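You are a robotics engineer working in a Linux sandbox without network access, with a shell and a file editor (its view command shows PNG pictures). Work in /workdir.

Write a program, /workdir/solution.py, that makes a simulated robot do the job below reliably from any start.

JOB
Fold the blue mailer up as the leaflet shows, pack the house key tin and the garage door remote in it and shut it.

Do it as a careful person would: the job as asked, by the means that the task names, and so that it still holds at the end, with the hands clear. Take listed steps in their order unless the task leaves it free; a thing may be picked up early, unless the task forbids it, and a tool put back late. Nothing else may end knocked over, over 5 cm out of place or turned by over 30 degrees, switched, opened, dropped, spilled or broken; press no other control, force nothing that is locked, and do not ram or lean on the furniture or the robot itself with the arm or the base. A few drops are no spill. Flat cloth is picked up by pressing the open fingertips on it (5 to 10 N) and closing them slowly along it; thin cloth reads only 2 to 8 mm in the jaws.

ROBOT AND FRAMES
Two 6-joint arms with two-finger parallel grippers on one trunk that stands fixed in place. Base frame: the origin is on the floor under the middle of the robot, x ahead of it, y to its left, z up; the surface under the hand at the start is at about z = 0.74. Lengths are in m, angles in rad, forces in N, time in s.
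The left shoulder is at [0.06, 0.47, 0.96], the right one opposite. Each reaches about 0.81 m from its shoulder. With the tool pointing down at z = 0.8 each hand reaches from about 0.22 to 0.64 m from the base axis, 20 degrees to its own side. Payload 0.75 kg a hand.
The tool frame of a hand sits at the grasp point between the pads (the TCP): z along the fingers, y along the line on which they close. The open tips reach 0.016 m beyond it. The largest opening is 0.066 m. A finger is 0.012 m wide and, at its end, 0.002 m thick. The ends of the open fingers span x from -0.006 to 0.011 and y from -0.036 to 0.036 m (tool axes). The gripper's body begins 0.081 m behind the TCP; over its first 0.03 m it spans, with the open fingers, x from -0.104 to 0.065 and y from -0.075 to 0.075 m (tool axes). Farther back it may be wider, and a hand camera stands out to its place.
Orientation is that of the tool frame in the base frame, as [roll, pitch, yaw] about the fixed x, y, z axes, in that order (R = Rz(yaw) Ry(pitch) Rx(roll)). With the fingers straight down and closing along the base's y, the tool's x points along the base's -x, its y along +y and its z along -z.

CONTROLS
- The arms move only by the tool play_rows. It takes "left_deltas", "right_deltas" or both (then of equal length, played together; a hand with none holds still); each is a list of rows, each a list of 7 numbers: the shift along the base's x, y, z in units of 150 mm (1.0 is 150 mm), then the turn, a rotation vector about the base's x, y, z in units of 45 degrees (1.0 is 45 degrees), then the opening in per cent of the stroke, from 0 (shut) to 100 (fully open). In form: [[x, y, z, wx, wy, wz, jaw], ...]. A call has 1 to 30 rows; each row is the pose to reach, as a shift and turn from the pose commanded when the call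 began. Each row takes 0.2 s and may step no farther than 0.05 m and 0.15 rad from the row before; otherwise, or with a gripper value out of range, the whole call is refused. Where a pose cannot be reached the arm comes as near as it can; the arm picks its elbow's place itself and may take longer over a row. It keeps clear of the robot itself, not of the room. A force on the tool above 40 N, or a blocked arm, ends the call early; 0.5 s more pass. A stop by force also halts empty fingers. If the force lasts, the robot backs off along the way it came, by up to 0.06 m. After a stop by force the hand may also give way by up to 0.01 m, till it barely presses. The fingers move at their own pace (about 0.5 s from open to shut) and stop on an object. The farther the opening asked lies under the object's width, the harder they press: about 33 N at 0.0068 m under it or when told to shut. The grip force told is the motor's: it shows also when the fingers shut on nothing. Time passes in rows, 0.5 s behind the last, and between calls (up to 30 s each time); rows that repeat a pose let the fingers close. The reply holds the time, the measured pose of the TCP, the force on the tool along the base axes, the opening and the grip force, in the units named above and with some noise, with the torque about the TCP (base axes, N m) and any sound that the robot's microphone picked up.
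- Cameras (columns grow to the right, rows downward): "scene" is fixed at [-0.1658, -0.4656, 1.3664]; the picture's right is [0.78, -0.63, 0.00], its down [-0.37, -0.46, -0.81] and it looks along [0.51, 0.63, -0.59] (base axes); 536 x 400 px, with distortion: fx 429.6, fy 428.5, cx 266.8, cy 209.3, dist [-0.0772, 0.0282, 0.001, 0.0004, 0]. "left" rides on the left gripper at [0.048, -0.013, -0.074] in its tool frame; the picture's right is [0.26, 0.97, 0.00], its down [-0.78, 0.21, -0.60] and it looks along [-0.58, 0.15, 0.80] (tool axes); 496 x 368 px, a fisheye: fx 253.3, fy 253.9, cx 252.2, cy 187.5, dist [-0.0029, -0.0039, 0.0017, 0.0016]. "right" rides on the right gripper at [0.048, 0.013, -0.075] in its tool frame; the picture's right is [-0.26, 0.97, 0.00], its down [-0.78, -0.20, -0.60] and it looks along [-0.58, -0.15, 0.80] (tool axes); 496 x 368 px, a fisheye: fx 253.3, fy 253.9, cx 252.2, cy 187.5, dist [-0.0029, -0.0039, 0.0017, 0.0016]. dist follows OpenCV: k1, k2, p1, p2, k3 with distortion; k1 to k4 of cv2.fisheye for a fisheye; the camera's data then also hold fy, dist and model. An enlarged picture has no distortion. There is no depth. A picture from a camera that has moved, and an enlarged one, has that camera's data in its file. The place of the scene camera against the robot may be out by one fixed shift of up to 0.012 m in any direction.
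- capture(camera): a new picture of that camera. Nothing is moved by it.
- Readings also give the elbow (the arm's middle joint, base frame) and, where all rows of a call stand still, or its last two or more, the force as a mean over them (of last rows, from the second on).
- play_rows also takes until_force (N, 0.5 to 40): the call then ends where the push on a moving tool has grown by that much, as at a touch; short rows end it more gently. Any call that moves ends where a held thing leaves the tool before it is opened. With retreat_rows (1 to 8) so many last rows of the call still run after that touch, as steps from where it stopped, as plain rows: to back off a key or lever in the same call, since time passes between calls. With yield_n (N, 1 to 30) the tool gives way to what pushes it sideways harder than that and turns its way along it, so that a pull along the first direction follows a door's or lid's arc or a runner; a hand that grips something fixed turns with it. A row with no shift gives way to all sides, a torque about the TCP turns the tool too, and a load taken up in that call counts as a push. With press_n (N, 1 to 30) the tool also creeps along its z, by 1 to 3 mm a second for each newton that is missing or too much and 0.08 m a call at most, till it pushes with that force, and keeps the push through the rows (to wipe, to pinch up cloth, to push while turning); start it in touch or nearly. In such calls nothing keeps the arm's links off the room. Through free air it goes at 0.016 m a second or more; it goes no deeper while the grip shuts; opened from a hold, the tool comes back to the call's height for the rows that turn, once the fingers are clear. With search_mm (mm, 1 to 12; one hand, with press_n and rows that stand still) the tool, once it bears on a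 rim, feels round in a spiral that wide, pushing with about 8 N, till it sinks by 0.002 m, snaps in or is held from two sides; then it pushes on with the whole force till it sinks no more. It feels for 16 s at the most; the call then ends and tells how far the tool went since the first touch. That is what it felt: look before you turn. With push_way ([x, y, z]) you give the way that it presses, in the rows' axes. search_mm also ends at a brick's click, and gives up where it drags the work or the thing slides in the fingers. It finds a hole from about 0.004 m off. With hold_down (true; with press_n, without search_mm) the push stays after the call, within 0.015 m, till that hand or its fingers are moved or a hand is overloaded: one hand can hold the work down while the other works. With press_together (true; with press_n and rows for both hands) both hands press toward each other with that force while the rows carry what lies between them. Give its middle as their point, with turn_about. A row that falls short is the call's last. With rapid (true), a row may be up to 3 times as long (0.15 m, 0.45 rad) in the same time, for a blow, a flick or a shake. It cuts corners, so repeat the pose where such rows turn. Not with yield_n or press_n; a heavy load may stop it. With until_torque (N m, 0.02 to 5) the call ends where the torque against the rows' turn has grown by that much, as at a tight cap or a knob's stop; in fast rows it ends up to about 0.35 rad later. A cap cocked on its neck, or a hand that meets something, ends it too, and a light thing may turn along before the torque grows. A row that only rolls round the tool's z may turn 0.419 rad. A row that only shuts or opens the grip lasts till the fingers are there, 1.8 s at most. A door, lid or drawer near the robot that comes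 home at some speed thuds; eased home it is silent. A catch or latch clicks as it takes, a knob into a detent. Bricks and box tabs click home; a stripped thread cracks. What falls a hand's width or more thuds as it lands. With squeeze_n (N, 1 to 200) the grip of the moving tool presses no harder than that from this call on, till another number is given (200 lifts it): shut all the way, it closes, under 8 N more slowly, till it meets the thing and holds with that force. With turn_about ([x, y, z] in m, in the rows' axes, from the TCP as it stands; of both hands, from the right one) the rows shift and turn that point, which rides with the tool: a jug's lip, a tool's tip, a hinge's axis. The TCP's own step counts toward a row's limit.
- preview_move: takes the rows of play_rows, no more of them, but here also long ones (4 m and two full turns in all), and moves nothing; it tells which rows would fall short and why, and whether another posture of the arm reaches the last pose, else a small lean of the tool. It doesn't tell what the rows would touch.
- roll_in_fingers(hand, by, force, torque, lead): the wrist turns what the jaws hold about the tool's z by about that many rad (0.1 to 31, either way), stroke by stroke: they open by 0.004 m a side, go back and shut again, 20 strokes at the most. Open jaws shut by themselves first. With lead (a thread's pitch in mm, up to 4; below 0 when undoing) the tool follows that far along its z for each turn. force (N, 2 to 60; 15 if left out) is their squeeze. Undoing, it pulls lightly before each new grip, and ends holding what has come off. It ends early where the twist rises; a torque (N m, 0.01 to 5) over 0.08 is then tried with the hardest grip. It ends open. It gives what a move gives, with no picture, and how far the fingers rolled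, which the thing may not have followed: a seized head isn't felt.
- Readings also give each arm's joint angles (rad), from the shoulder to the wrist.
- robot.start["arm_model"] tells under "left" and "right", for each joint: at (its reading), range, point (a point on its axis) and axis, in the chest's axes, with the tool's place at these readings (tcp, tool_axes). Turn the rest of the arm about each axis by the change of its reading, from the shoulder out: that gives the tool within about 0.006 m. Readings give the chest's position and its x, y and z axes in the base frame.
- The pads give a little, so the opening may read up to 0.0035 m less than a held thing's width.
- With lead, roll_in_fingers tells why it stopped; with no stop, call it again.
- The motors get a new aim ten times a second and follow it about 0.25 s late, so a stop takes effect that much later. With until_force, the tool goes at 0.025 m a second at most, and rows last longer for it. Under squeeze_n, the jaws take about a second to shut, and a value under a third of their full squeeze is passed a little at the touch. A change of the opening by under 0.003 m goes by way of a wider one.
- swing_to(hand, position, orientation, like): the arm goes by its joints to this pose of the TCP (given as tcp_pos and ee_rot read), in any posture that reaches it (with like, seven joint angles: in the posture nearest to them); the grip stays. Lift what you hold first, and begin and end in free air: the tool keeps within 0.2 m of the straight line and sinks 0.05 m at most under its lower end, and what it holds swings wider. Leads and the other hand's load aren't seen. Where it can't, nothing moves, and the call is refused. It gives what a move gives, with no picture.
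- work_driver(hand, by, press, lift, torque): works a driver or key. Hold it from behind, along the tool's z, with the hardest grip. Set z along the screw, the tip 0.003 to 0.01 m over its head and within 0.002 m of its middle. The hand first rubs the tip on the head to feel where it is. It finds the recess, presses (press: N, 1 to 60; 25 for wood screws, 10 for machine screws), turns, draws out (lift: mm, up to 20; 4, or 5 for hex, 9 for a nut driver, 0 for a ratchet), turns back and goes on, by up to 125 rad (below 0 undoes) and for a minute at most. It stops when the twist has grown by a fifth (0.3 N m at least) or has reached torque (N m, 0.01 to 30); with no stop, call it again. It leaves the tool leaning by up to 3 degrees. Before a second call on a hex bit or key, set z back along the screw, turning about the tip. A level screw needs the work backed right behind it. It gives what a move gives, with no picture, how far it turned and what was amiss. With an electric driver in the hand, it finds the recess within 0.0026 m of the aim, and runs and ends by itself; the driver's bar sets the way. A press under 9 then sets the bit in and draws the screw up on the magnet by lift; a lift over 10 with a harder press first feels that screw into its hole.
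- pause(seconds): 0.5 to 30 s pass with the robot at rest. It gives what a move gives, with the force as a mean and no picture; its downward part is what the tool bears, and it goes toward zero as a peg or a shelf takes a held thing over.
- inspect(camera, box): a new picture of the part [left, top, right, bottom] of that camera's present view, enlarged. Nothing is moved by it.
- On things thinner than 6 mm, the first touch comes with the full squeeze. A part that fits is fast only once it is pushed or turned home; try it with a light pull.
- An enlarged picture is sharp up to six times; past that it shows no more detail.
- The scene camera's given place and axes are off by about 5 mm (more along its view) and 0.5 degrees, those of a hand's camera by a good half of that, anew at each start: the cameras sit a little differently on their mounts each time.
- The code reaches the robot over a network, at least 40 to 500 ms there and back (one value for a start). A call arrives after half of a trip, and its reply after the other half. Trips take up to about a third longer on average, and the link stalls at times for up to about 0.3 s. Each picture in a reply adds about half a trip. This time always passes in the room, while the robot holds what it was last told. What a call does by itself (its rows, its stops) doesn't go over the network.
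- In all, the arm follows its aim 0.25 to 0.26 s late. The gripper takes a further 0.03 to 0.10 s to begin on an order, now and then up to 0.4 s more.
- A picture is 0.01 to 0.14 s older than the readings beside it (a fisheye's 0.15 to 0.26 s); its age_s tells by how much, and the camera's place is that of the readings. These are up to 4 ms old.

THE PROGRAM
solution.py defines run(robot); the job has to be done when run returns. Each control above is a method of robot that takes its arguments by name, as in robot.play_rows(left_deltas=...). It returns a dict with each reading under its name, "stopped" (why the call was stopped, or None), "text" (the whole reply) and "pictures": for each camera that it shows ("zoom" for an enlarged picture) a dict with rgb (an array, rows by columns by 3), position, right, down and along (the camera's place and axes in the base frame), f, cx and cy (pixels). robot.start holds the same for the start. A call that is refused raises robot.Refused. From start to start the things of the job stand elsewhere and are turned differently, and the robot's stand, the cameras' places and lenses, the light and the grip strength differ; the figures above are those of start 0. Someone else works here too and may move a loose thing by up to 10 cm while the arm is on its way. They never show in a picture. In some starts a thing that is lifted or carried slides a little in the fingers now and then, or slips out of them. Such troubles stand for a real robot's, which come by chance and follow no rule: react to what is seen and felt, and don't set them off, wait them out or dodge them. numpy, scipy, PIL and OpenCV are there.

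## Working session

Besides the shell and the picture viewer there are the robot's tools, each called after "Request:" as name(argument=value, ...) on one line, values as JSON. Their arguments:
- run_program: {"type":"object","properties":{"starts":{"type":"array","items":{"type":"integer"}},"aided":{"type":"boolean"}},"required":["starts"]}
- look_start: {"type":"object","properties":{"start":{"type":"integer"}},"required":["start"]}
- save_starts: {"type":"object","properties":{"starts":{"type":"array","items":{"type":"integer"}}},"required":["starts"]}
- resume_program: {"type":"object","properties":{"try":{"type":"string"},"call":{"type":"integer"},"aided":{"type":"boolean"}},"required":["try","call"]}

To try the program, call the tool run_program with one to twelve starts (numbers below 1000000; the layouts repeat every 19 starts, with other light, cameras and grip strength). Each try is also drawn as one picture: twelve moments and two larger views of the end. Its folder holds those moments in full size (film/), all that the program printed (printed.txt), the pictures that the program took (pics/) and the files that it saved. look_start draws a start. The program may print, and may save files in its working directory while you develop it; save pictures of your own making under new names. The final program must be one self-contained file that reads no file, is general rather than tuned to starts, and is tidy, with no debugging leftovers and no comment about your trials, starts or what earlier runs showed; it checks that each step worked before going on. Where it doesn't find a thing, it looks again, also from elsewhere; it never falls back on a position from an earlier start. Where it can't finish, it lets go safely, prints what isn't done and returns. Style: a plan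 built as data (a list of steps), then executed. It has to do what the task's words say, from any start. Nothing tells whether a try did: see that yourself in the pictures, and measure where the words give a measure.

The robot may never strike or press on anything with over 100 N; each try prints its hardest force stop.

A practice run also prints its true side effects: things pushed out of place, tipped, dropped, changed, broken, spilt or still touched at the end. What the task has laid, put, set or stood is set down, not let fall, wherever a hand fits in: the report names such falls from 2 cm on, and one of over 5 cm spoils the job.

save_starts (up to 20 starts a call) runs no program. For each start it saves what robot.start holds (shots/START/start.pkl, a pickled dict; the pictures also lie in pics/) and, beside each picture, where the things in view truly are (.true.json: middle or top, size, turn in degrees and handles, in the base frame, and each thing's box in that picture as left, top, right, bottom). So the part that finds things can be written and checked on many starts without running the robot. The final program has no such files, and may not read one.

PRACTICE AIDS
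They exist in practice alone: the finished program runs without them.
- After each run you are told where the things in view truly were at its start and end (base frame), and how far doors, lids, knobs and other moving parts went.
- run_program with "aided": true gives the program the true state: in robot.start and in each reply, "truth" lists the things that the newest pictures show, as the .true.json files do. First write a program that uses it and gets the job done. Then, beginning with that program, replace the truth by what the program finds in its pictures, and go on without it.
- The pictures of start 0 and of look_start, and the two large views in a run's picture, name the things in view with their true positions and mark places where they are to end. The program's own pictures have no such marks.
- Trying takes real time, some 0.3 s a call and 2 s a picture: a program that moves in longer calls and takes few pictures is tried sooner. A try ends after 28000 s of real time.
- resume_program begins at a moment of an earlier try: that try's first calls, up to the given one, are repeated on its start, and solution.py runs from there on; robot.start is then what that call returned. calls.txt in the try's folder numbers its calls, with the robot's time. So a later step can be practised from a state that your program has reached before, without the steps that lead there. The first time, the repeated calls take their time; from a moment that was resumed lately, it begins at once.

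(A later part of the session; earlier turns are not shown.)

Request:
run_program(starts=[38,39,40,41,42,43,45,47], aided=true)

```text
start 38: the program ran to its end; ended at 947 s after 501 calls; force stops 0; side effects: none; picture: runs/071_start38/film.png
truly, at the start (base frame, m): blue mailer middle [0.341, 0.083, 0.741], turned -110.0 degrees; house key tin middle [0.436, 0.399, 0.748], turned -69.0 degrees; blue mailer inside top [0.345, 0.081, 0.743], turned -110.0 degrees; garage door remote middle [0.293, -0.23, 0.748], turned 130.0 degrees; blue mailer right outer wall middle [0.303, -0.024, 0.741], turned to -0.0 degrees (shut 90.0, open 0.0); blue mailer right wall top middle [0.293, -0.054, 0.741], turned to -0.0 degrees (shut 90.0, open 0.0); blue mailer right inner wall middle [0.282, -0.084, 0.741], turned to -0.0 degrees (shut 90.0, open 0.0); blue mailer right front ear middle [0.238, 0.013, 0.741], turned to -0.0 degrees (shut 90.0, open 0.0); blue mailer left inner wall middle [0.4, 0.249, 0.741], turned to -0.0 degrees (shut 90.0, open 0.0); blue mailer right back ear middle [0.377, -0.036, 0.741], turned to 0.0 degrees (shut 90.0, open 0.0); blue mailer left wall top middle [0.39, 0.219, 0.741], turned to -0.0 degrees (shut 90.0, open 0.0); blue mailer left outer wall middle [0.379, 0.189, 0.741], turned to -0.0 degrees (shut 90.0, open 0.0); blue mailer front wall middle [0.27, 0.108, 0.741], turned to 0.0 degrees (shut 90.0, open 0.0); blue mailer back wall middle [0.412, 0.057, 0.741], turned to -0.0 degrees (shut 90.0, open 0.0); blue mailer left back ear middle [0.444, 0.152, 0.741], turned to 0.0 degrees (shut 90.0, open 0.0); blue mailer left front ear middle [0.305, 0.201, 0.741], turned to -0.0 degrees (shut 90.0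, open 0.0)
truly, at the end (base frame, m): blue mailer middle [0.385, 0.011, 0.741], turned -99.0 degrees; house key tin middle [0.387, 0.014, 0.751], turned -97.0 degrees; blue mailer inside top [0.389, 0.01, 0.743], turned -99.0 degrees; garage door remote middle [0.384, 0.009, 0.767], turned 81.0 degrees; blue mailer left wall top middle [0.397, 0.09, 0.799], turned to 93.1 degrees (shut 90.0, open 0.0); blue mailer left outer wall middle [0.397, 0.093, 0.771], turned to 89.5 degrees (shut 90.0, open 0.0); blue mailer left inner wall middle [0.396, 0.086, 0.771], turned to 86.2 degrees (shut 90.0, open 0.0); blue mailer left lid wing middle [0.397, 0.077, 0.777], turned to 103.3 degrees (shut 90.0, open 0.0); blue mailer right wall top middle [0.373, -0.069, 0.799], turned to 92.2 degrees (shut 90.0, open 0.0); blue mailer lid middle [0.385, 0.011, 0.797], turned to 92.3 degrees (shut 90.0, open 0.0); blue mailer right front ear middle [0.346, -0.064, 0.769], turned to 89.4 degrees (shut 90.0, open 0.0); blue mailer right lid wing middle [0.377, -0.056, 0.777], turned to 103.2 degrees (shut 90.0, open 0.0); blue mailer right outer wall middle [0.372, -0.072, 0.771], turned to 89.5 degrees (shut 90.0, open 0.0); blue mailer right inner wall middle [0.373, -0.065, 0.771], turned to 87.1 degrees (shut 90.0, open 0.0); blue mailer back wall middle [0.43, 0.004, 0.771], turned to 90.7 degrees (shut 90.0, open 0.0); blue mailer tuck flap middle [0.341, 0.017, 0.769], turned to 87.2 degrees (shut 90.0, open 0.0)
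truly, parts that move: blue mailer right outer wall turns from 90 (shut) to 0 (open) degrees: -0 at the start, -0.5 to 90.5 on the way, 89.5 at the end; blue mailer right wall top turns from 90 (shut) to 0 (open) degrees: -0 at the start, -0 to 97.7 on the way, 92.2 at the end; blue mailer right inner wall turns from 90 (shut) to 0 (open) degrees: -0 at the start, -0 to 112.1 on the way, 87.1 at the end; blue mailer right front ear turns from 90 (shut) to 0 (open) degrees: -0 at the start, -86.7 to 149.2 on the way, 89.4 at the end; blue mailer left inner wall turns from 90 (shut) to 0 (open) degrees: -0 at the start, -0 to 112.5 on the way, 86.2 at the end; blue mailer right back ear turns from 90 (shut) to 0 (open) degrees: 0 at the start, -55.3 to 172 on the way, 89.4 at the end; blue mailer left wall top turns from 90 (shut) to 0 (open) degrees: -0 at the start, -0 to 98.1 on the way, 93.1 at the end; blue mailer left outer wall turns from 90 (shut) to 0 (open) degrees: -0 at the start, -0.1 to 90.5 on the way, 89.5 at the end
t 945.4

start 39: the program ran to its end; ended at 784 s after 472 calls; force stops 0; side effects: none; picture: runs/071_start39/film.png
truly, at the start (base frame, m): blue mailer middle [0.414, 0.057, 0.742], turned -152.0 degrees; house key tin middle [0.474, 0.298, 0.748], turned 161.0 degrees; blue mailer inside top [0.416, 0.053, 0.743], turned -152.0 degrees; garage door remote middle [0.366, -0.28, 0.748], turned -37.0 degrees; blue mailer right back ear middle [0.36, -0.055, 0.742], turned to -0.0 degrees (shut 90.0, open 0.0); blue mailer right lid wing middle [0.402, -0.118, 0.742], turned to -0.0 degrees (shut 90.0, open 0.0); blue mailer right outer wall middle [0.315, 0.004, 0.742], turned to -0.1 degrees (shut 90.0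, open 0.0); blue mailer right wall top middle [0.286, -0.011, 0.742], turned to -0.0 degrees (shut 90.0, open 0.0); blue mailer right inner wall middle [0.258, -0.026, 0.742], turned to -0.0 degrees (shut 90.0, open 0.0); blue mailer back wall middle [0.449, -0.01, 0.742], turned to -0.1 degrees (shut 90.0, open 0.0); blue mailer front wall middle [0.379, 0.123, 0.742], turned to -0.0 degrees (shut 90.0, open 0.0); blue mailer lid middle [0.484, -0.075, 0.742], turned to -0.0 degrees (shut 90.0, open 0.0); blue mailer right front ear middle [0.291, 0.075, 0.742], turned to -0.0 degrees (shut 90.0, open 0.0); blue mailer tuck flap middle [0.517, -0.137, 0.742], turned to 0.0 degrees (shut 90.0, open 0.0); blue mailer left front ear middle [0.468, 0.169, 0.742], turned to -0.0 degrees (shut 90.0, open 0.0); blue mailer left outer wall middle [0.513, 0.109, 0.742], turned to -0.0 degrees (shut 90.0, open 0.0)
truly, at the end (base frame, m): blue mailer middle [0.394, 0.002, 0.741], turned -98.0 degrees; house key tin middle [0.393, 0.006, 0.751], turned 81.0 degrees; blue mailer inside top [0.398, 0.001, 0.743], turned -98.0 degrees; garage door remote middle [0.394, -0.001, 0.767], turned 82.0 degrees; blue mailer left wall top middle [0.405, 0.081, 0.8], turned to 89.6 degrees (shut 90.0, open 0.0); blue mailer left outer wall middle [0.406, 0.085, 0.771], turned to 89.5 degrees (shut 90.0, open 0.0); blue mailer left inner wall middle [0.405, 0.077, 0.771], turned to 89.7 degrees (shut 90.0, open 0.0); blue mailer left lid wing middle [0.406, 0.068, 0.777], turned to 103.3 degrees (shut 90.0, open 0.0); blue mailer left front ear middle [0.377, 0.085, 0.77], turned to 89.3 degrees (shut 90.0, open 0.0); blue mailer right wall top middle [0.382, -0.078, 0.8], turned to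 88.9 degrees (shut 90.0, open 0.0); blue mailer lid middle [0.395, 0.002, 0.797], turned to 92.5 degrees (shut 90.0, open 0.0); blue mailer right front ear middle [0.354, -0.073, 0.77], turned to 89.3 degrees (shut 90.0, open 0.0); blue mailer right lid wing middle [0.387, -0.065, 0.777], turned to 103.3 degrees (shut 90.0, open 0.0); blue mailer right outer wall middle [0.382, -0.081, 0.771], turned to 89.5 degrees (shut 90.0, open 0.0); blue mailer back wall middle [0.44, -0.005, 0.771], turned to 90.4 degrees (shut 90.0, open 0.0); blue mailer right inner wall middle [0.383, -0.074, 0.771], turned to 90.4 degrees (shut 90.0, open 0.0)
truly, parts that move: blue mailer right back ear turns from 90 (shut) to 0 (open) degrees: -0 at the start, -31.9 to 172 on the way, 89.4 at the end; blue mailer right lid wing turns from 90 (shut) to 0 (open) degrees: -0 at the start, -1.5 to 172 on the way, 103.3 at the end; blue mailer right outer wall turns from 90 (shut) to 0 (open) degrees: -0.1 at the start, -0.1 to 90.6 on the way, 89.5 at the end; blue mailer right wall top turns from 90 (shut) to 0 (open) degrees: -0 at the start, -0 to 91.5 on the way, 88.9 at the end; blue mailer right inner wall turns from 90 (shut) to 0 (open) degrees: -0 at the start, -0 to 109.8 on the way, 90.4 at the end; blue mailer back wall turns from 90 (shut) to 0 (open) degrees: -0.1 at the start, -0.2 to 150.6 on the way, 90.4 at the end; blue mailer front wall turns from 90 (shut) to 0 (open) degrees: -0 at the start, -0 to 155.6 on the way, 85.8 at the end; blue mailer lid turns from 90 (shut) to 0 (open) degrees: -0 at the start, -104.4 to 92.6 on the way, 92.5 at the end
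t 783.6

start 40: the program ran to its end; ended at 849 s after 493 calls; force stops 1, the hardest at 40 N; side effects: none; picture: runs/071_start40/film.png
truly, at the start (base frame, m): blue mailer middle [0.394, 0.107, 0.741], turned -54.0 degrees; house key tin middle [0.391, 0.442, 0.748], turned -40.0 degrees; blue mailer inside top [0.397, 0.109, 0.743], turned -54.0 degrees; garage door remote middle [0.477, -0.296, 0.748], turned 120.0 degrees; blue mailer right front ear middle [0.392, -0.017, 0.741], turned to -0.0 degrees (shut 90.0, open 0.0); blue mailer front wall middle [0.333, 0.063, 0.741], turned to 0.0 degrees (shut 90.0, open 0.0); blue mailer right outer wall middle [0.46, 0.016, 0.741], turned to -0.0 degrees (shut 90.0, open 0.0); blue mailer right wall top middle [0.479, -0.01, 0.741], turned to -0.0 degrees (shut 90.0, open 0.0); blue mailer left front ear middle [0.275, 0.144, 0.741], turned to -0.0 degrees (shut 90.0, open 0.0); blue mailer right inner wall middle [0.497, -0.036, 0.741], turned to -0.0 degrees (shut 90.0, open 0.0); blue mailer right back ear middle [0.512, 0.069, 0.741], turned to 0.0 degrees (shut 90.0, open 0.0); blue mailer left outer wall middle [0.328, 0.198, 0.741], turned to -0.0 degrees (shut 90.0, open 0.0); blue mailer left inner wall middle [0.29, 0.25, 0.741], turned to -0.0 degrees (shut 90.0, open 0.0); blue mailer left wall top middle [0.309, 0.224, 0.741], turned to -0.0 degrees (shut 90.0, open 0.0); blue mailer back wall middle [0.455, 0.151, 0.741], turned to -0.0 degrees (shut 90.0, open 0.0); blue mailer left back ear middle [0.395, 0.231, 0.741], turned to 0.0 degrees (shut 90.0, open 0.0)
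truly, at the end (base frame, m): blue mailer middle [0.394, 0.015, 0.741], turned -97.0 degrees; house key tin middle [0.393, 0.022, 0.751], turned -98.0 degrees; blue mailer inside top [0.398, 0.015, 0.743], turned -97.0 degrees; garage door remote middle [0.391, 0.018, 0.767], turned -99.0 degrees; blue mailer left wall top middle [0.404, 0.095, 0.8], turned to 89.8 degrees (shut 90.0, open 0.0); blue mailer left outer wall middle [0.405, 0.098, 0.771], turned to 89.5 degrees (shut 90.0, open 0.0); blue mailer left front ear middle [0.374, 0.098, 0.771], turned to 89.3 degrees (shut 90.0, open 0.0); blue mailer left inner wall middle [0.404, 0.091, 0.771], turned to 89.5 degrees (shut 90.0, open 0.0); blue mailer left lid wing middle [0.408, 0.081, 0.777], turned to 103.3 degrees (shut 90.0, open 0.0); blue mailer right wall top middle [0.384, -0.064, 0.8], turned to 89.4 degrees (shut 90.0, open 0.0); blue mailer right lid wing middle [0.39, -0.052, 0.777], turned to 103.2 degrees (shut 90.0, open 0.0); blue mailer right front ear middle [0.354, -0.061, 0.771], turned to 89.3 degrees (shut 90.0, open 0.0); blue mailer right outer wall middle [0.384, -0.068, 0.771], turned to 89.5 degrees (shut 90.0, open 0.0); blue mailer right inner wall middle [0.384, -0.061, 0.771], turned to 89.9 degrees (shut 90.0, open 0.0); blue mailer right back ear middle [0.411, -0.068, 0.77], turned to 89.3 degrees (shut 90.0, open 0.0); blue mailer lid middle [0.398, 0.015, 0.797], turned to 94.8 degrees (shut 90.0, open 0.0)
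truly, parts that move: blue mailer right front ear turns from 90 (shut) to 0 (open) degrees: -0 at the start, -64.3 to 149 on the way, 89.3 at the end; blue mailer front wall turns from 90 (shut) to 0 (open) degrees: 0 at the start, -1.2 to 157 on the way, 82.5 at the end; blue mailer right outer wall turns from 90 (shut) to 0 (open) degrees: -0 at the start, -0.1 to 90.5 on the way, 89.5 at the end; blue mailer right wall top turns from 90 (shut) to 0 (open) degrees: -0 at the start, -0.2 to 90.8 on the way, 89.4 at the end; blue mailer left front ear turns from 90 (shut) to 0 (open) degrees: -0 at the start, -92 to 148.5 on the way, 89.3 at the end; blue mailer right inner wall turns from 90 (shut) to 0 (open) degrees: -0 at the start, -0 to 109.6 on the way, 89.9 at the end; blue mailer right back ear turns from 90 (shut) to 0 (open) degrees: 0 at the start, -31.6 to 172 on the way, 89.3 at the end; blue mailer left outer wall turns from 90 (shut) to 0 (open) degrees: -0 at the start, -0.7 to 90.5 on the way, 89.5 at the end
Could not pack the tin: the house key tin is not between the fingers
Could not shut the lid: the lid does not stay shut
Could not shut the lid: stopped in row 7 (left hand): the force on the tool passed its limit at 40 N (the readings are from after the stop); the commanded pose is now the measured one
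Not done: shut the lid
t 849.3

start 41: the program ran to its end; ended at 983 s after 521 calls; force stops 0; side effects: none; picture: runs/071_start41/film.png
truly, at the start (base frame, m): blue mailer middle [0.362, 0.052, 0.741], turned -116.0 degrees; house key tin middle [0.369, 0.321, 0.748], turned -155.0 degrees; blue mailer inside top [0.366, 0.05, 0.743], turned -116.0 degrees; garage door remote middle [0.376, -0.262, 0.748], turned 91.0 degrees; blue mailer left wall top middle [0.426, 0.182, 0.741], turned to -0.0 degrees (shut 90.0, open 0.0); blue mailer left inner wall middle [0.44, 0.21, 0.741], turned to -0.0 degrees (shut 90.0, open 0.0); blue mailer left outer wall middle [0.412, 0.153, 0.741], turned to -0.0 degrees (shut 90.0, open 0.0); blue mailer left front ear middle [0.34, 0.174, 0.741], turned to -0.0 degrees (shut 90.0, open 0.0); blue mailer right inner wall middle [0.284, -0.106, 0.741], turned to -0.0 degrees (shut 90.0, open 0.0); blue mailer right wall top middle [0.298, -0.078, 0.741], turned to -0.0 degrees (shut 90.0, open 0.0); blue mailer right back ear middle [0.384, -0.07, 0.741], turned to 0.0 degrees (shut 90.0, open 0.0); blue mailer right outer wall middle [0.313, -0.049, 0.741], turned to -0.0 degrees (shut 90.0, open 0.0); blue mailer left back ear middle [0.473, 0.109, 0.741], turned to 0.0 degrees (shut 90.0, open 0.0); blue mailer right lid wing middle [0.455, -0.097, 0.741], turned to 0.0 degrees (shut 90.0, open 0.0); blue mailer front wall middle [0.295, 0.085, 0.741], turned to 0.0 degrees (shut 90.0, open 0.0); blue mailer right front ear middle [0.252, -0.005, 0.741], turned to -0.0 degrees (shut 90.0, open 0.0)
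truly, at the end (base frame, m): blue mailer middle [0.385, 0.016, 0.741], turned -96.0 degrees; house key tin middle [0.387, 0.021, 0.751], turned 86.0 degrees; blue mailer inside top [0.389, 0.015, 0.743], turned -96.0 degrees; garage door remote middle [0.392, 0.012, 0.767], turned 84.0 degrees; blue mailer left lid wing middle [0.394, 0.082, 0.822], turned to 103.5 degrees (shut 90.0, open 0.0); blue mailer left wall top middle [0.394, 0.096, 0.8], turned to 89.7 degrees (shut 90.0, open 0.0); blue mailer tuck flap middle [0.349, 0.02, 0.872], turned to 46.3 degrees (shut 90.0, open 0.0); blue mailer left outer wall middle [0.394, 0.099, 0.771], turned to 89.5 degrees (shut 90.0, open 0.0); blue mailer left inner wall middle [0.393, 0.092, 0.771], turned to 89.6 degrees (shut 90.0, open 0.0); blue mailer right lid wing middle [0.379, -0.051, 0.822], turned to 103.1 degrees (shut 90.0, open 0.0); blue mailer left front ear middle [0.365, 0.099, 0.771], turned to 89.3 degrees (shut 90.0, open 0.0); blue mailer lid middle [0.402, 0.014, 0.835], turned to 37.3 degrees (shut 90.0, open 0.0); blue mailer right wall top middle [0.376, -0.064, 0.8], turned to 89.3 degrees (shut 90.0, open 0.0); blue mailer right front ear middle [0.347, -0.061, 0.771], turned to 89.3 degrees (shut 90.0, open 0.0); blue mailer right inner wall middle [0.376, -0.06, 0.771], turned to 90.0 degrees (shut 90.0, open 0.0); blue mailer right outer wall middle [0.376, -0.067, 0.771], turned to 89.5 degrees (shut 90.0, open 0.0)
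truly, parts that move: blue mailer left wall top turns from 90 (shut) to 0 (open) degrees: -0 at the start, -0 to 98.1 on the way, 89.7 at the end; blue mailer left inner wall turns from 90 (shut) to 0 (open) degrees: -0 at the start, -0 to 108.2 on the way, 89.6 at the end; blue mailer left outer wall turns from 90 (shut) to 0 (open) degrees: -0 at the start, -1.4 to 90.5 on the way, 89.5 at the end; blue mailer left front ear turns from 90 (shut) to 0 (open) degrees: -0 at the start, -83.9 to 149 on the way, 89.3 at the end; blue mailer right inner wall turns from 90 (shut) to 0 (open) degrees: -0 at the start, -0 to 112 on the way, 90 at the end; blue mailer right wall top turns from 90 (shut) to 0 (open) degrees: -0 at the start, -0 to 98 on the way, 89.3 at the end; blue mailer right back ear turns from 90 (shut) to 0 (open) degrees: 0 at the start, -55.7 to 172 on the way, 89.4 at the end; blue mailer right outer wall turns from 90 (shut) to 0 (open) degrees: -0 at the start, -0 to 90.5 on the way, 89.5 at the end
Could not fold the left side: the front wall is not between the fingers
Could not shut the lid: the lid does not stay shut
Could not shut the lid: the left wing is not clamped on the lid
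Not done: shut the lid
t 983.2

start 42: the program ran to its end; ended at 992 s after 511 calls; force stops 0; side effects: none; picture: runs/071_start42/film.png
truly, at the start (base frame, m): blue mailer middle [0.388, -0.001, 0.742], turned -45.0 degrees; house key tin middle [0.447, 0.299, 0.748], turned 156.0 degrees; blue mailer inside top [0.391, 0.002, 0.743], turned -45.0 degrees; garage door remote middle [0.399, -0.259, 0.748], turned -177.0 degrees; blue mailer left back ear middle [0.371, 0.123, 0.742], turned to 0.0 degrees (shut 90.0, open 0.0); blue mailer left lid wing middle [0.429, 0.17, 0.742], turned to -0.0 degrees (shut 90.0, open 0.0); blue mailer back wall middle [0.442, 0.053, 0.742], turned to -0.0 degrees (shut 90.0, open 0.0); blue mailer left outer wall middle [0.309, 0.079, 0.742], turned to -0.0 degrees (shut 90.0, open 0.0); blue mailer lid middle [0.495, 0.105, 0.742], turned to -0.0 degrees (shut 90.0, open 0.0); blue mailer left wall top middle [0.287, 0.102, 0.742], turned to -0.0 degrees (shut 90.0, open 0.0); blue mailer left inner wall middle [0.264, 0.125, 0.742], turned to -0.0 degrees (shut 90.0, open 0.0); blue mailer tuck flap middle [0.545, 0.154, 0.742], turned to 0.0 degrees (shut 90.0, open 0.0); blue mailer front wall middle [0.335, -0.053, 0.742], turned to -0.0 degrees (shut 90.0, open 0.0); blue mailer right front ear middle [0.406, -0.124, 0.742], turned to -0.0 degrees (shut 90.0, open 0.0); blue mailer left front ear middle [0.265, 0.019, 0.742], turned to -0.0 degrees (shut 90.0, open 0.0); blue mailer right lid wing middle [0.56, 0.038, 0.742], turned to -0.0 degrees (shut 90.0, open 0.0)
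truly, at the end (base frame, m): blue mailer middle [0.399, 0.003, 0.741], turned -98.0 degrees; house key tin middle [0.396, 0.005, 0.751], turned 84.0 degrees; blue mailer inside top [0.403, 0.003, 0.743], turned -98.0 degrees; garage door remote middle [0.395, -0.003, 0.767], turned -98.0 degrees; blue mailer left wall top middle [0.41, 0.083, 0.799], turned to 91.9 degrees (shut 90.0, open 0.0); blue mailer left outer wall middle [0.41, 0.086, 0.771], turned to 89.5 degrees (shut 90.0, open 0.0); blue mailer left inner wall middle [0.409, 0.079, 0.771], turned to 87.4 degrees (shut 90.0, open 0.0); blue mailer left lid wing middle [0.41, 0.07, 0.777], turned to 103.3 degrees (shut 90.0, open 0.0); blue mailer left front ear middle [0.38, 0.087, 0.771], turned to 89.3 degrees (shut 90.0, open 0.0); blue mailer right wall top middle [0.387, -0.076, 0.799], turned to 91.5 degrees (shut 90.0, open 0.0); blue mailer lid middle [0.399, 0.003, 0.797], turned to 91.6 degrees (shut 90.0, open 0.0); blue mailer right front ear middle [0.358, -0.072, 0.771], turned to 89.3 degrees (shut 90.0, open 0.0); blue mailer right lid wing middle [0.391, -0.063, 0.777], turned to 103.2 degrees (shut 90.0, open 0.0); blue mailer right outer wall middle [0.387, -0.079, 0.771], turned to 89.5 degrees (shut 90.0, open 0.0); blue mailer right inner wall middle [0.388, -0.072, 0.771], turned to 87.8 degrees (shut 90.0, open 0.0); blue mailer back wall middle [0.444, -0.003, 0.771], turned to 91.3 degrees (shut 90.0, open 0.0)
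truly, parts that move: blue mailer left back ear turns from 90 (shut) to 0 (open) degrees: 0 at the start, -58.6 to 162.1 on the way, 89.4 at the end; blue mailer left lid wing turns from 90 (shut) to 0 (open) degrees: -0 at the start, -5 to 172 on the way, 103.3 at the end; blue mailer back wall turns from 90 (shut) to 0 (open) degrees: -0 at the start, -0.3 to 157.1 on the way, 91.3 at the end; blue mailer left outer wall turns from 90 (shut) to 0 (open) degrees: -0 at the start, -0.2 to 90.5 on the way, 89.5 at the end; blue mailer lid turns from 90 (shut) to 0 (open) degrees: -0 at the start, -109 to 91.7 on the way, 91.6 at the end; blue mailer left wall top turns from 90 (shut) to 0 (open) degrees: -0 at the start, -0 to 94.1 on the way, 91.9 at the end; blue mailer left inner wall turns from 90 (shut) to 0 (open) degrees: -0 at the start, -0 to 108.3 on the way, 87.4 at the end; blue mailer tuck flap turns from 90 (shut) to 0 (open) degrees: 0 at the start, 0 to 115.8 on the way, 87.7 at the end
Could not shut the lid: the lid does not stay shut
Could not shut the lid: the lid does not stay shut
Not done: shut the lid
t 990.8

start 43: the program ran to its end; ended at 871 s after 527 calls; force stops 1, the hardest at 41 N; side effects: none; picture: runs/071_start43/film.png
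truly, at the start (base frame, m): blue mailer middle [0.311, 0.112, 0.741], turned -76.0 degrees; house key tin middle [0.419, 0.461, 0.748], turned 177.0 degrees; blue mailer inside top [0.315, 0.113, 0.743], turned -76.0 degrees; garage door remote middle [0.348, -0.242, 0.748], turned 40.0 degrees; blue mailer right inner wall middle [0.354, -0.059, 0.741], turned to -0.0 degrees (shut 90.0, open 0.0); blue mailer right wall top middle [0.346, -0.029, 0.741], turned to -0.0 degrees (shut 90.0, open 0.0); blue mailer right outer wall middle [0.338, 0.003, 0.741], turned to -0.0 degrees (shut 90.0, open 0.0); blue mailer right back ear middle [0.407, 0.033, 0.741], turned to 0.0 degrees (shut 90.0, open 0.0); blue mailer right front ear middle [0.264, -0.003, 0.741], turned to -0.0 degrees (shut 90.0, open 0.0); blue mailer right lid wing middle [0.478, 0.058, 0.741], turned to 0.0 degrees (shut 90.0, open 0.0); blue mailer back wall middle [0.384, 0.13, 0.741], turned to -0.0 degrees (shut 90.0, open 0.0); blue mailer front wall middle [0.238, 0.093, 0.741], turned to 0.0 degrees (shut 90.0, open 0.0); blue mailer lid middle [0.456, 0.149, 0.741], turned to -0.0 degrees (shut 90.0, open 0.0); blue mailer left back ear middle [0.358, 0.227, 0.741], turned to 0.0 degrees (shut 90.0, open 0.0); blue mailer left lid wing middle [0.432, 0.238, 0.741], turned to 0.0 degrees (shut 90.0, open 0.0); blue mailer left wall top middle [0.275, 0.252, 0.741], turned to -0.0 degrees (shut 90.0, open 0.0)
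truly, at the end (base frame, m): blue mailer middle [0.392, -0.02, 0.741], turned -109.0 degrees; house key tin middle [0.39, -0.009, 0.751], turned 70.0 degrees; blue mailer inside top [0.396, -0.021, 0.743], turned -109.0 degrees; garage door remote middle [0.39, -0.012, 0.767], turned 72.0 degrees; blue mailer left lid wing middle [0.423, 0.04, 0.834], turned to 103.6 degrees (shut 90.0, open 0.0); blue mailer tuck flap middle [0.382, -0.016, 0.893], turned to 44.3 degrees (shut 90.0, open 0.0); blue mailer left wall top middle [0.418, 0.056, 0.799], turned to 93.1 degrees (shut 90.0, open 0.0); blue mailer right lid wing middle [0.38, -0.087, 0.834], turned to 103.1 degrees (shut 90.0, open 0.0); blue mailer left outer wall middle [0.419, 0.059, 0.771], turned to 89.5 degrees (shut 90.0, open 0.0); blue mailer left inner wall middle [0.417, 0.052, 0.771], turned to 86.2 degrees (shut 90.0, open 0.0); blue mailer left front ear middle [0.392, 0.065, 0.77], turned to 89.4 degrees (shut 90.0, open 0.0); blue mailer lid middle [0.419, -0.029, 0.841], turned to 20.2 degrees (shut 90.0, open 0.0); blue mailer right wall top middle [0.366, -0.096, 0.8], turned to 89.6 degrees (shut 90.0, open 0.0); blue mailer right inner wall middle [0.367, -0.092, 0.771], turned to 89.7 degrees (shut 90.0, open 0.0); blue mailer right outer wall middle [0.365, -0.099, 0.771], turned to 89.5 degrees (shut 90.0, open 0.0); blue mailer right front ear middle [0.34, -0.087, 0.77], turned to 89.4 degrees (shut 90.0, open 0.0)
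truly, parts that move: blue mailer right inner wall turns from 90 (shut) to 0 (open) degrees: -0 at the start, -0 to 90 on the way, 89.7 at the end; blue mailer right wall top turns from 90 (shut) to 0 (open) degrees: -0 at the start, -0.5 to 93.1 on the way, 89.6 at the end; blue mailer right outer wall turns from 90 (shut) to 0 (open) degrees: -0 at the start, -0 to 90.6 on the way, 89.5 at the end; blue mailer right back ear turns from 90 (shut) to 0 (open) degrees: 0 at the start, -31.6 to 172 on the way, 89.4 at the end; blue mailer right front ear turns from 90 (shut) to 0 (open) degrees: -0 at the start, -73.5 to 148.9 on the way, 89.4 at the end; blue mailer right lid wing turns from 90 (shut) to 0 (open) degrees: 0 at the start, -2.3 to 172 on the way, 103.1 at the end; blue mailer back wall turns from 90 (shut) to 0 (open) degrees: -0 at the start, -0.5 to 150.1 on the way, 91.3 at the end; blue mailer front wall turns from 90 (shut) to 0 (open) degrees: 0 at the start, -2.4 to 159.7 on the way, 88.3 at the end
Could not tuck the flap in: stopped in row 18 (left hand): the force on the tool passed its limit at 41 N (the readings are from after the stop); the commanded pose is now the measured one
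Could not tuck the flap in: the left wing is not clamped on the lid
Not done: tuck the flap in; shut the lid
t 870.7

start 45: the program ran to its end; ended at 872 s after 487 calls; force stops 0; side effects: none; picture: runs/071_start45/film.png
truly, at the start (base frame, m): blue mailer middle [0.357, 0.106, 0.742], turned -113.0 degrees; house key tin middle [0.491, 0.293, 0.75], turned -102.0 degrees; blue mailer inside top [0.361, 0.104, 0.743], turned -113.0 degrees; garage door remote middle [0.457, -0.238, 0.748], turned 4.0 degrees; blue mailer left inner wall middle [0.427, 0.268, 0.742], turned to -0.0 degrees (shut 90.0, open 0.0); blue mailer left wall top middle [0.415, 0.239, 0.742], turned to -0.0 degrees (shut 90.0, open 0.0); blue mailer left outer wall middle [0.402, 0.209, 0.742], turned to 0.0 degrees (shut 90.0, open 0.0); blue mailer left back ear middle [0.465, 0.168, 0.741], turned to 0.0 degrees (shut 90.0, open 0.0); blue mailer left front ear middle [0.329, 0.227, 0.742], turned to -0.0 degrees (shut 90.0, open 0.0); blue mailer left lid wing middle [0.531, 0.132, 0.741], turned to -0.0 degrees (shut 90.0, open 0.0); blue mailer back wall middle [0.427, 0.076, 0.741], turned to 0.0 degrees (shut 90.0, open 0.0); blue mailer front wall middle [0.288, 0.135, 0.742], turned to -0.0 degrees (shut 90.0, open 0.0); blue mailer lid middle [0.495, 0.047, 0.741], turned to -0.0 degrees (shut 90.0, open 0.0); blue mailer right wall top middle [0.3, -0.028, 0.742], turned to -0.0 degrees (shut 90.0, open 0.0); blue mailer right inner wall middle [0.288, -0.056, 0.742], turned to -0.0 degrees (shut 90.0, open 0.0); blue mailer right outer wall middle [0.313, 0.002, 0.742], turned to -0.0 degrees (shut 90.0, open 0.0)
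truly, at the end (base frame, m): blue mailer middle [0.381, 0.01, 0.741], turned -97.0 degrees; house key tin middle [0.379, 0.014, 0.751], turned -94.0 degrees; blue mailer inside top [0.385, 0.01, 0.743], turned -97.0 degrees; garage door remote middle [0.377, 0.009, 0.767], turned 85.0 degrees; blue mailer left wall top middle [0.39, 0.09, 0.8], turned to 89.4 degrees (shut 90.0, open 0.0); blue mailer left outer wall middle [0.391, 0.093, 0.771], turned to 89.5 degrees (shut 90.0, open 0.0); blue mailer left inner wall middle [0.39, 0.086, 0.771], turned to 89.9 degrees (shut 90.0, open 0.0); blue mailer left lid wing middle [0.394, 0.076, 0.777], turned to 103.3 degrees (shut 90.0, open 0.0); blue mailer left front ear middle [0.362, 0.093, 0.771], turned to 89.3 degrees (shut 90.0, open 0.0); blue mailer right wall top middle [0.372, -0.069, 0.8], turned to 88.4 degrees (shut 90.0, open 0.0); blue mailer lid middle [0.385, 0.01, 0.797], turned to 95.3 degrees (shut 90.0, open 0.0); blue mailer right front ear middle [0.343, -0.066, 0.771], turned to 89.3 degrees (shut 90.0, open 0.0); blue mailer back wall middle [0.429, 0.005, 0.771], turned to 87.7 degrees (shut 90.0, open 0.0); blue mailer right lid wing middle [0.379, -0.057, 0.777], turned to 103.2 degrees (shut 90.0, open 0.0); blue mailer right outer wall middle [0.372, -0.073, 0.771], turned to 89.5 degrees (shut 90.0, open 0.0); blue mailer right inner wall middle [0.372, -0.066, 0.772], turned to 90.9 degrees (shut 90.0, open 0.0)
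truly, parts that move: blue mailer left inner wall turns from 90 (shut) to 0 (open) degrees: -0 at the start, -0 to 110.1 on the way, 89.9 at the end; blue mailer left wall top turns from 90 (shut) to 0 (open) degrees: -0 at the start, -0 to 90.6 on the way, 89.4 at the end; blue mailer left outer wall turns from 90 (shut) to 0 (open) degrees: 0 at the start, 0 to 90.5 on the way, 89.5 at the end; blue mailer left back ear turns from 90 (shut) to 0 (open) degrees: 0 at the start, -32.8 to 172 on the way, 89.3 at the end; blue mailer left front ear turns from 90 (shut) to 0 (open) degrees: -0 at the start, -47.2 to 148.6 on the way, 89.3 at the end; blue mailer left lid wing turns from 90 (shut) to 0 (open) degrees: -0 at the start, -4.9 to 172 on the way, 103.3 at the end; blue mailer back wall turns from 90 (shut) to 0 (open) degrees: 0 at the start, -0.2 to 150.1 on the way, 87.7 at the end; blue mailer front wall turns from 90 (shut) to 0 (open) degrees: -0 at the start, -1.1 to 152 on the way, 84.9 at the end
t 870.8

start 47: the program ran to its end; ended at 949 s after 516 calls; force stops 0; side effects: none; picture: runs/071_start47/film.png
truly, at the start (base frame, m): blue mailer middle [0.345, 0.101, 0.741], turned -62.0 degrees; house key tin middle [0.365, 0.397, 0.748], turned -152.0 degrees; blue mailer inside top [0.348, 0.103, 0.743], turned -62.0 degrees; garage door remote middle [0.459, -0.232, 0.748], turned -95.0 degrees; blue mailer left back ear middle [0.363, 0.224, 0.741], turned to 0.0 degrees (shut 90.0, open 0.0); blue mailer right front ear middle [0.327, -0.022, 0.741], turned to -0.0 degrees (shut 90.0, open 0.0); blue mailer left outer wall middle [0.291, 0.2, 0.741], turned to -0.0 degrees (shut 90.0, open 0.0); blue mailer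 right inner wall middle [0.429, -0.054, 0.741], turned to -0.0 degrees (shut 90.0, open 0.0); blue mailer right wall top middle [0.414, -0.027, 0.741], turned to -0.0 degrees (shut 90.0, open 0.0); blue mailer left wall top middle [0.276, 0.229, 0.741], turned to -0.0 degrees (shut 90.0, open 0.0); blue mailer right outer wall middle [0.398, 0.002, 0.741], turned to -0.0 degrees (shut 90.0, open 0.0); blue mailer left lid wing middle [0.432, 0.254, 0.741], turned to 0.0 degrees (shut 90.0, open 0.0); blue mailer left inner wall middle [0.261, 0.256, 0.741], turned to -0.0 degrees (shut 90.0, open 0.0); blue mailer back wall middle [0.411, 0.137, 0.741], turned to -0.0 degrees (shut 90.0, open 0.0); blue mailer left front ear middle [0.232, 0.154, 0.741], turned to -0.0 degrees (shut 90.0, open 0.0); blue mailer lid middle [0.476, 0.172, 0.741], turned to -0.0 degrees (shut 90.0, open 0.0)
truly, at the end (base frame, m): blue mailer middle [0.396, 0.008, 0.741], turned -96.0 degrees; house key tin middle [0.397, 0.012, 0.751], turned 85.0 degrees; blue mailer inside top [0.4, 0.007, 0.743], turned -96.0 degrees; garage door remote middle [0.399, 0.01, 0.767], turned -97.0 degrees; blue mailer left wall top middle [0.404, 0.088, 0.8], turned to 89.2 degrees (shut 90.0, open 0.0); blue mailer left outer wall middle [0.405, 0.091, 0.771], turned to 89.5 degrees (shut 90.0, open 0.0); blue mailer left inner wall middle [0.404, 0.084, 0.771], turned to 90.0 degrees (shut 90.0, open 0.0); blue mailer left lid wing middle [0.406, 0.074, 0.777], turned to 103.3 degrees (shut 90.0, open 0.0); blue mailer left front ear middle [0.377, 0.09, 0.77], turned to 89.3 degrees (shut 90.0, open 0.0); blue mailer right wall top middle [0.387, -0.072, 0.8], turned to 88.9 degrees (shut 90.0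, open 0.0); blue mailer lid middle [0.397, 0.008, 0.797], turned to 92.8 degrees (shut 90.0, open 0.0); blue mailer right front ear middle [0.36, -0.069, 0.77], turned to 89.3 degrees (shut 90.0, open 0.0); blue mailer right lid wing middle [0.392, -0.059, 0.777], turned to 103.3 degrees (shut 90.0, open 0.0); blue mailer right outer wall middle [0.387, -0.075, 0.771], turned to 89.5 degrees (shut 90.0, open 0.0); blue mailer right inner wall middle [0.388, -0.068, 0.771], turned to 90.4 degrees (shut 90.0, open 0.0); blue mailer tuck flap middle [0.353, 0.012, 0.769], turned to 86.5 degrees (shut 90.0, open 0.0)
truly, parts that move: blue mailer left back ear turns from 90 (shut) to 0 (open) degrees: 0 at the start, -32.5 to 172 on the way, 89.4 at the end; blue mailer right front ear turns from 90 (shut) to 0 (open) degrees: -0 at the start, -71.8 to 148 on the way, 89.3 at the end; blue mailer left outer wall turns from 90 (shut) to 0 (open) degrees: -0 at the start, -0 to 90.5 on the way, 89.5 at the end; blue mailer right inner wall turns from 90 (shut) to 0 (open) degrees: -0 at the start, -0 to 111.3 on the way, 90.4 at the end; blue mailer right wall top turns from 90 (shut) to 0 (open) degrees: -0 at the start, -0.5 to 91.1 on the way, 88.9 at the end; blue mailer left wall top turns from 90 (shut) to 0 (open) degrees: -0 at the start, -0 to 91 on the way, 89.2 at the end; blue mailer right outer wall turns from 90 (shut) to 0 (open) degrees: -0 at the start, -0.1 to 90.6 on the way, 89.5 at the end; blue mailer left lid wing turns from 90 (shut) to 0 (open) degrees: 0 at the start, -2.1 to 172 on the way, 103.3 at the end
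Could not pack the tin: the house key tin is not between the fingers
t 947.8
```

View /workdir/runs/071_start38/film.png

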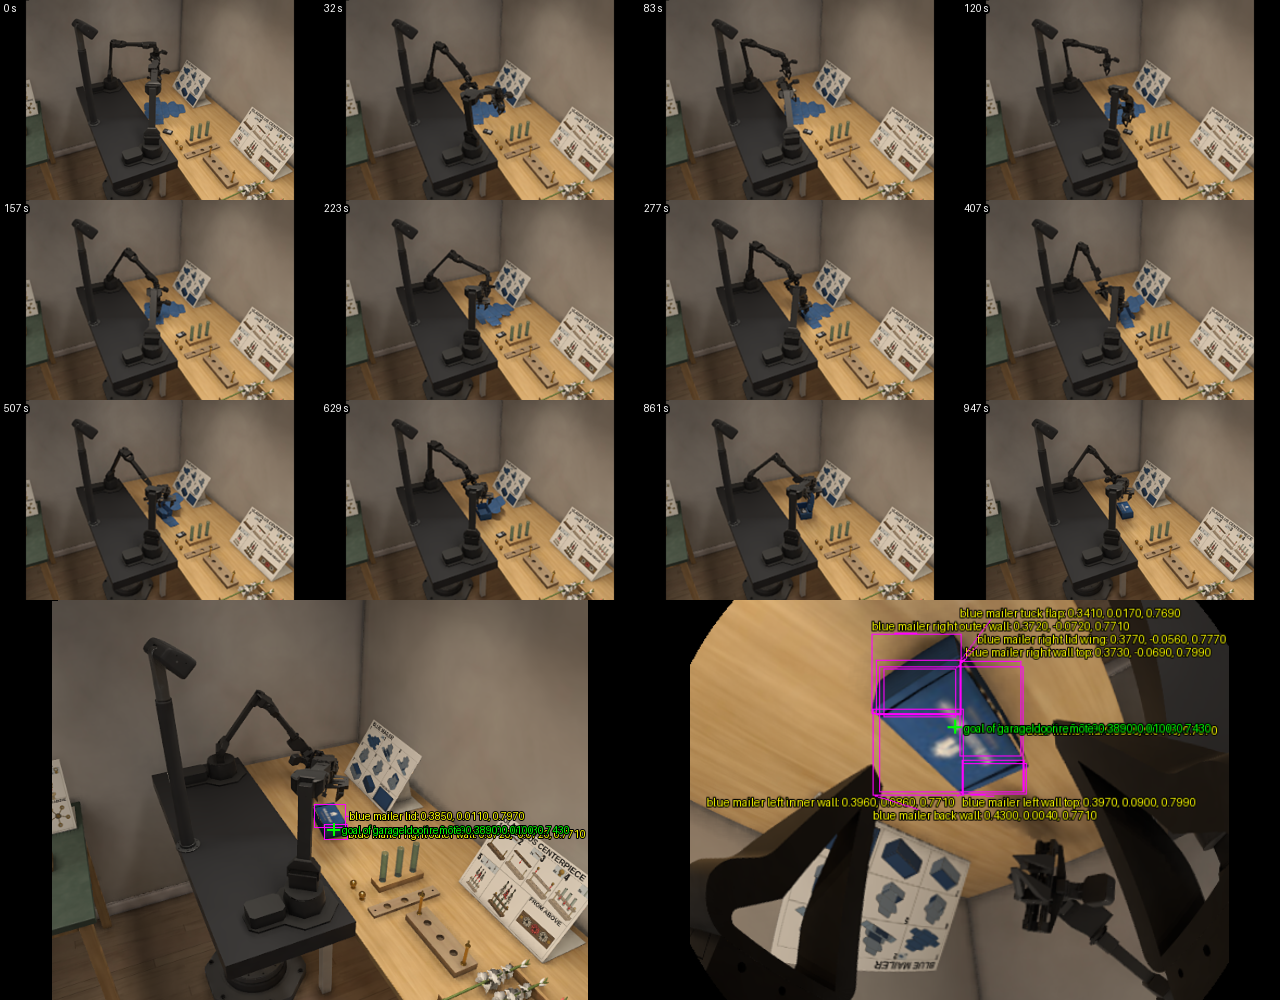

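```bash
cd /workdir && cp -r src src_071 && cat dev/tc.py dev/lg.py && for s in 40 41 42 43; do echo "--- $s"; awk '/== tuck/{f=1} f' runs/071_start$s/dev.txt | cut -c1-260 | head -40; done
```

```text
"""tc.py RUN key.. : true angles at each saved view"""
import sys,glob,pickle
for r in sorted(glob.glob('/workdir/runs/'+sys.argv[1])):
    out=[]
    for f in sorted(glob.glob(r+'/v*.pkl')):
        T=pickle.load(open(f,'rb'))['truth']
        if any(abs(T.get(k,0))>5 for k in sys.argv[2:]): out.append(f.split('/')[-1][2:4]+f.split('_')[-1][:4]+':'+'/'.join('%.1f'%T.get(k,0) for k in sys.argv[2:]))
    print(r.split('/')[-1],*out)
"""lg.py RUN a b [hand]: the per-call log"""
import sys,json,glob
run,a,b=sys.argv[1],int(sys.argv[2]),int(sys.argv[3]); hs=sys.argv[4:] or ['left','right']
f=lambda x:' '.join('%.0f'%v for v in x)
for l in open(glob.glob('/workdir/runs/%s/log.txt'%run)[0]):
    d=json.loads(l)
    if a<=d['n']<=b: print(d['n'],d['by'],*['| %s %s lag %s F %s g%.1f'%(h[0],f(d[h]['at']),f(d[h]['lag']),f(d[h]['F']),d[h]['gap']) for h in hs])
--- 40
--- 41
--- 42
--- 43
```

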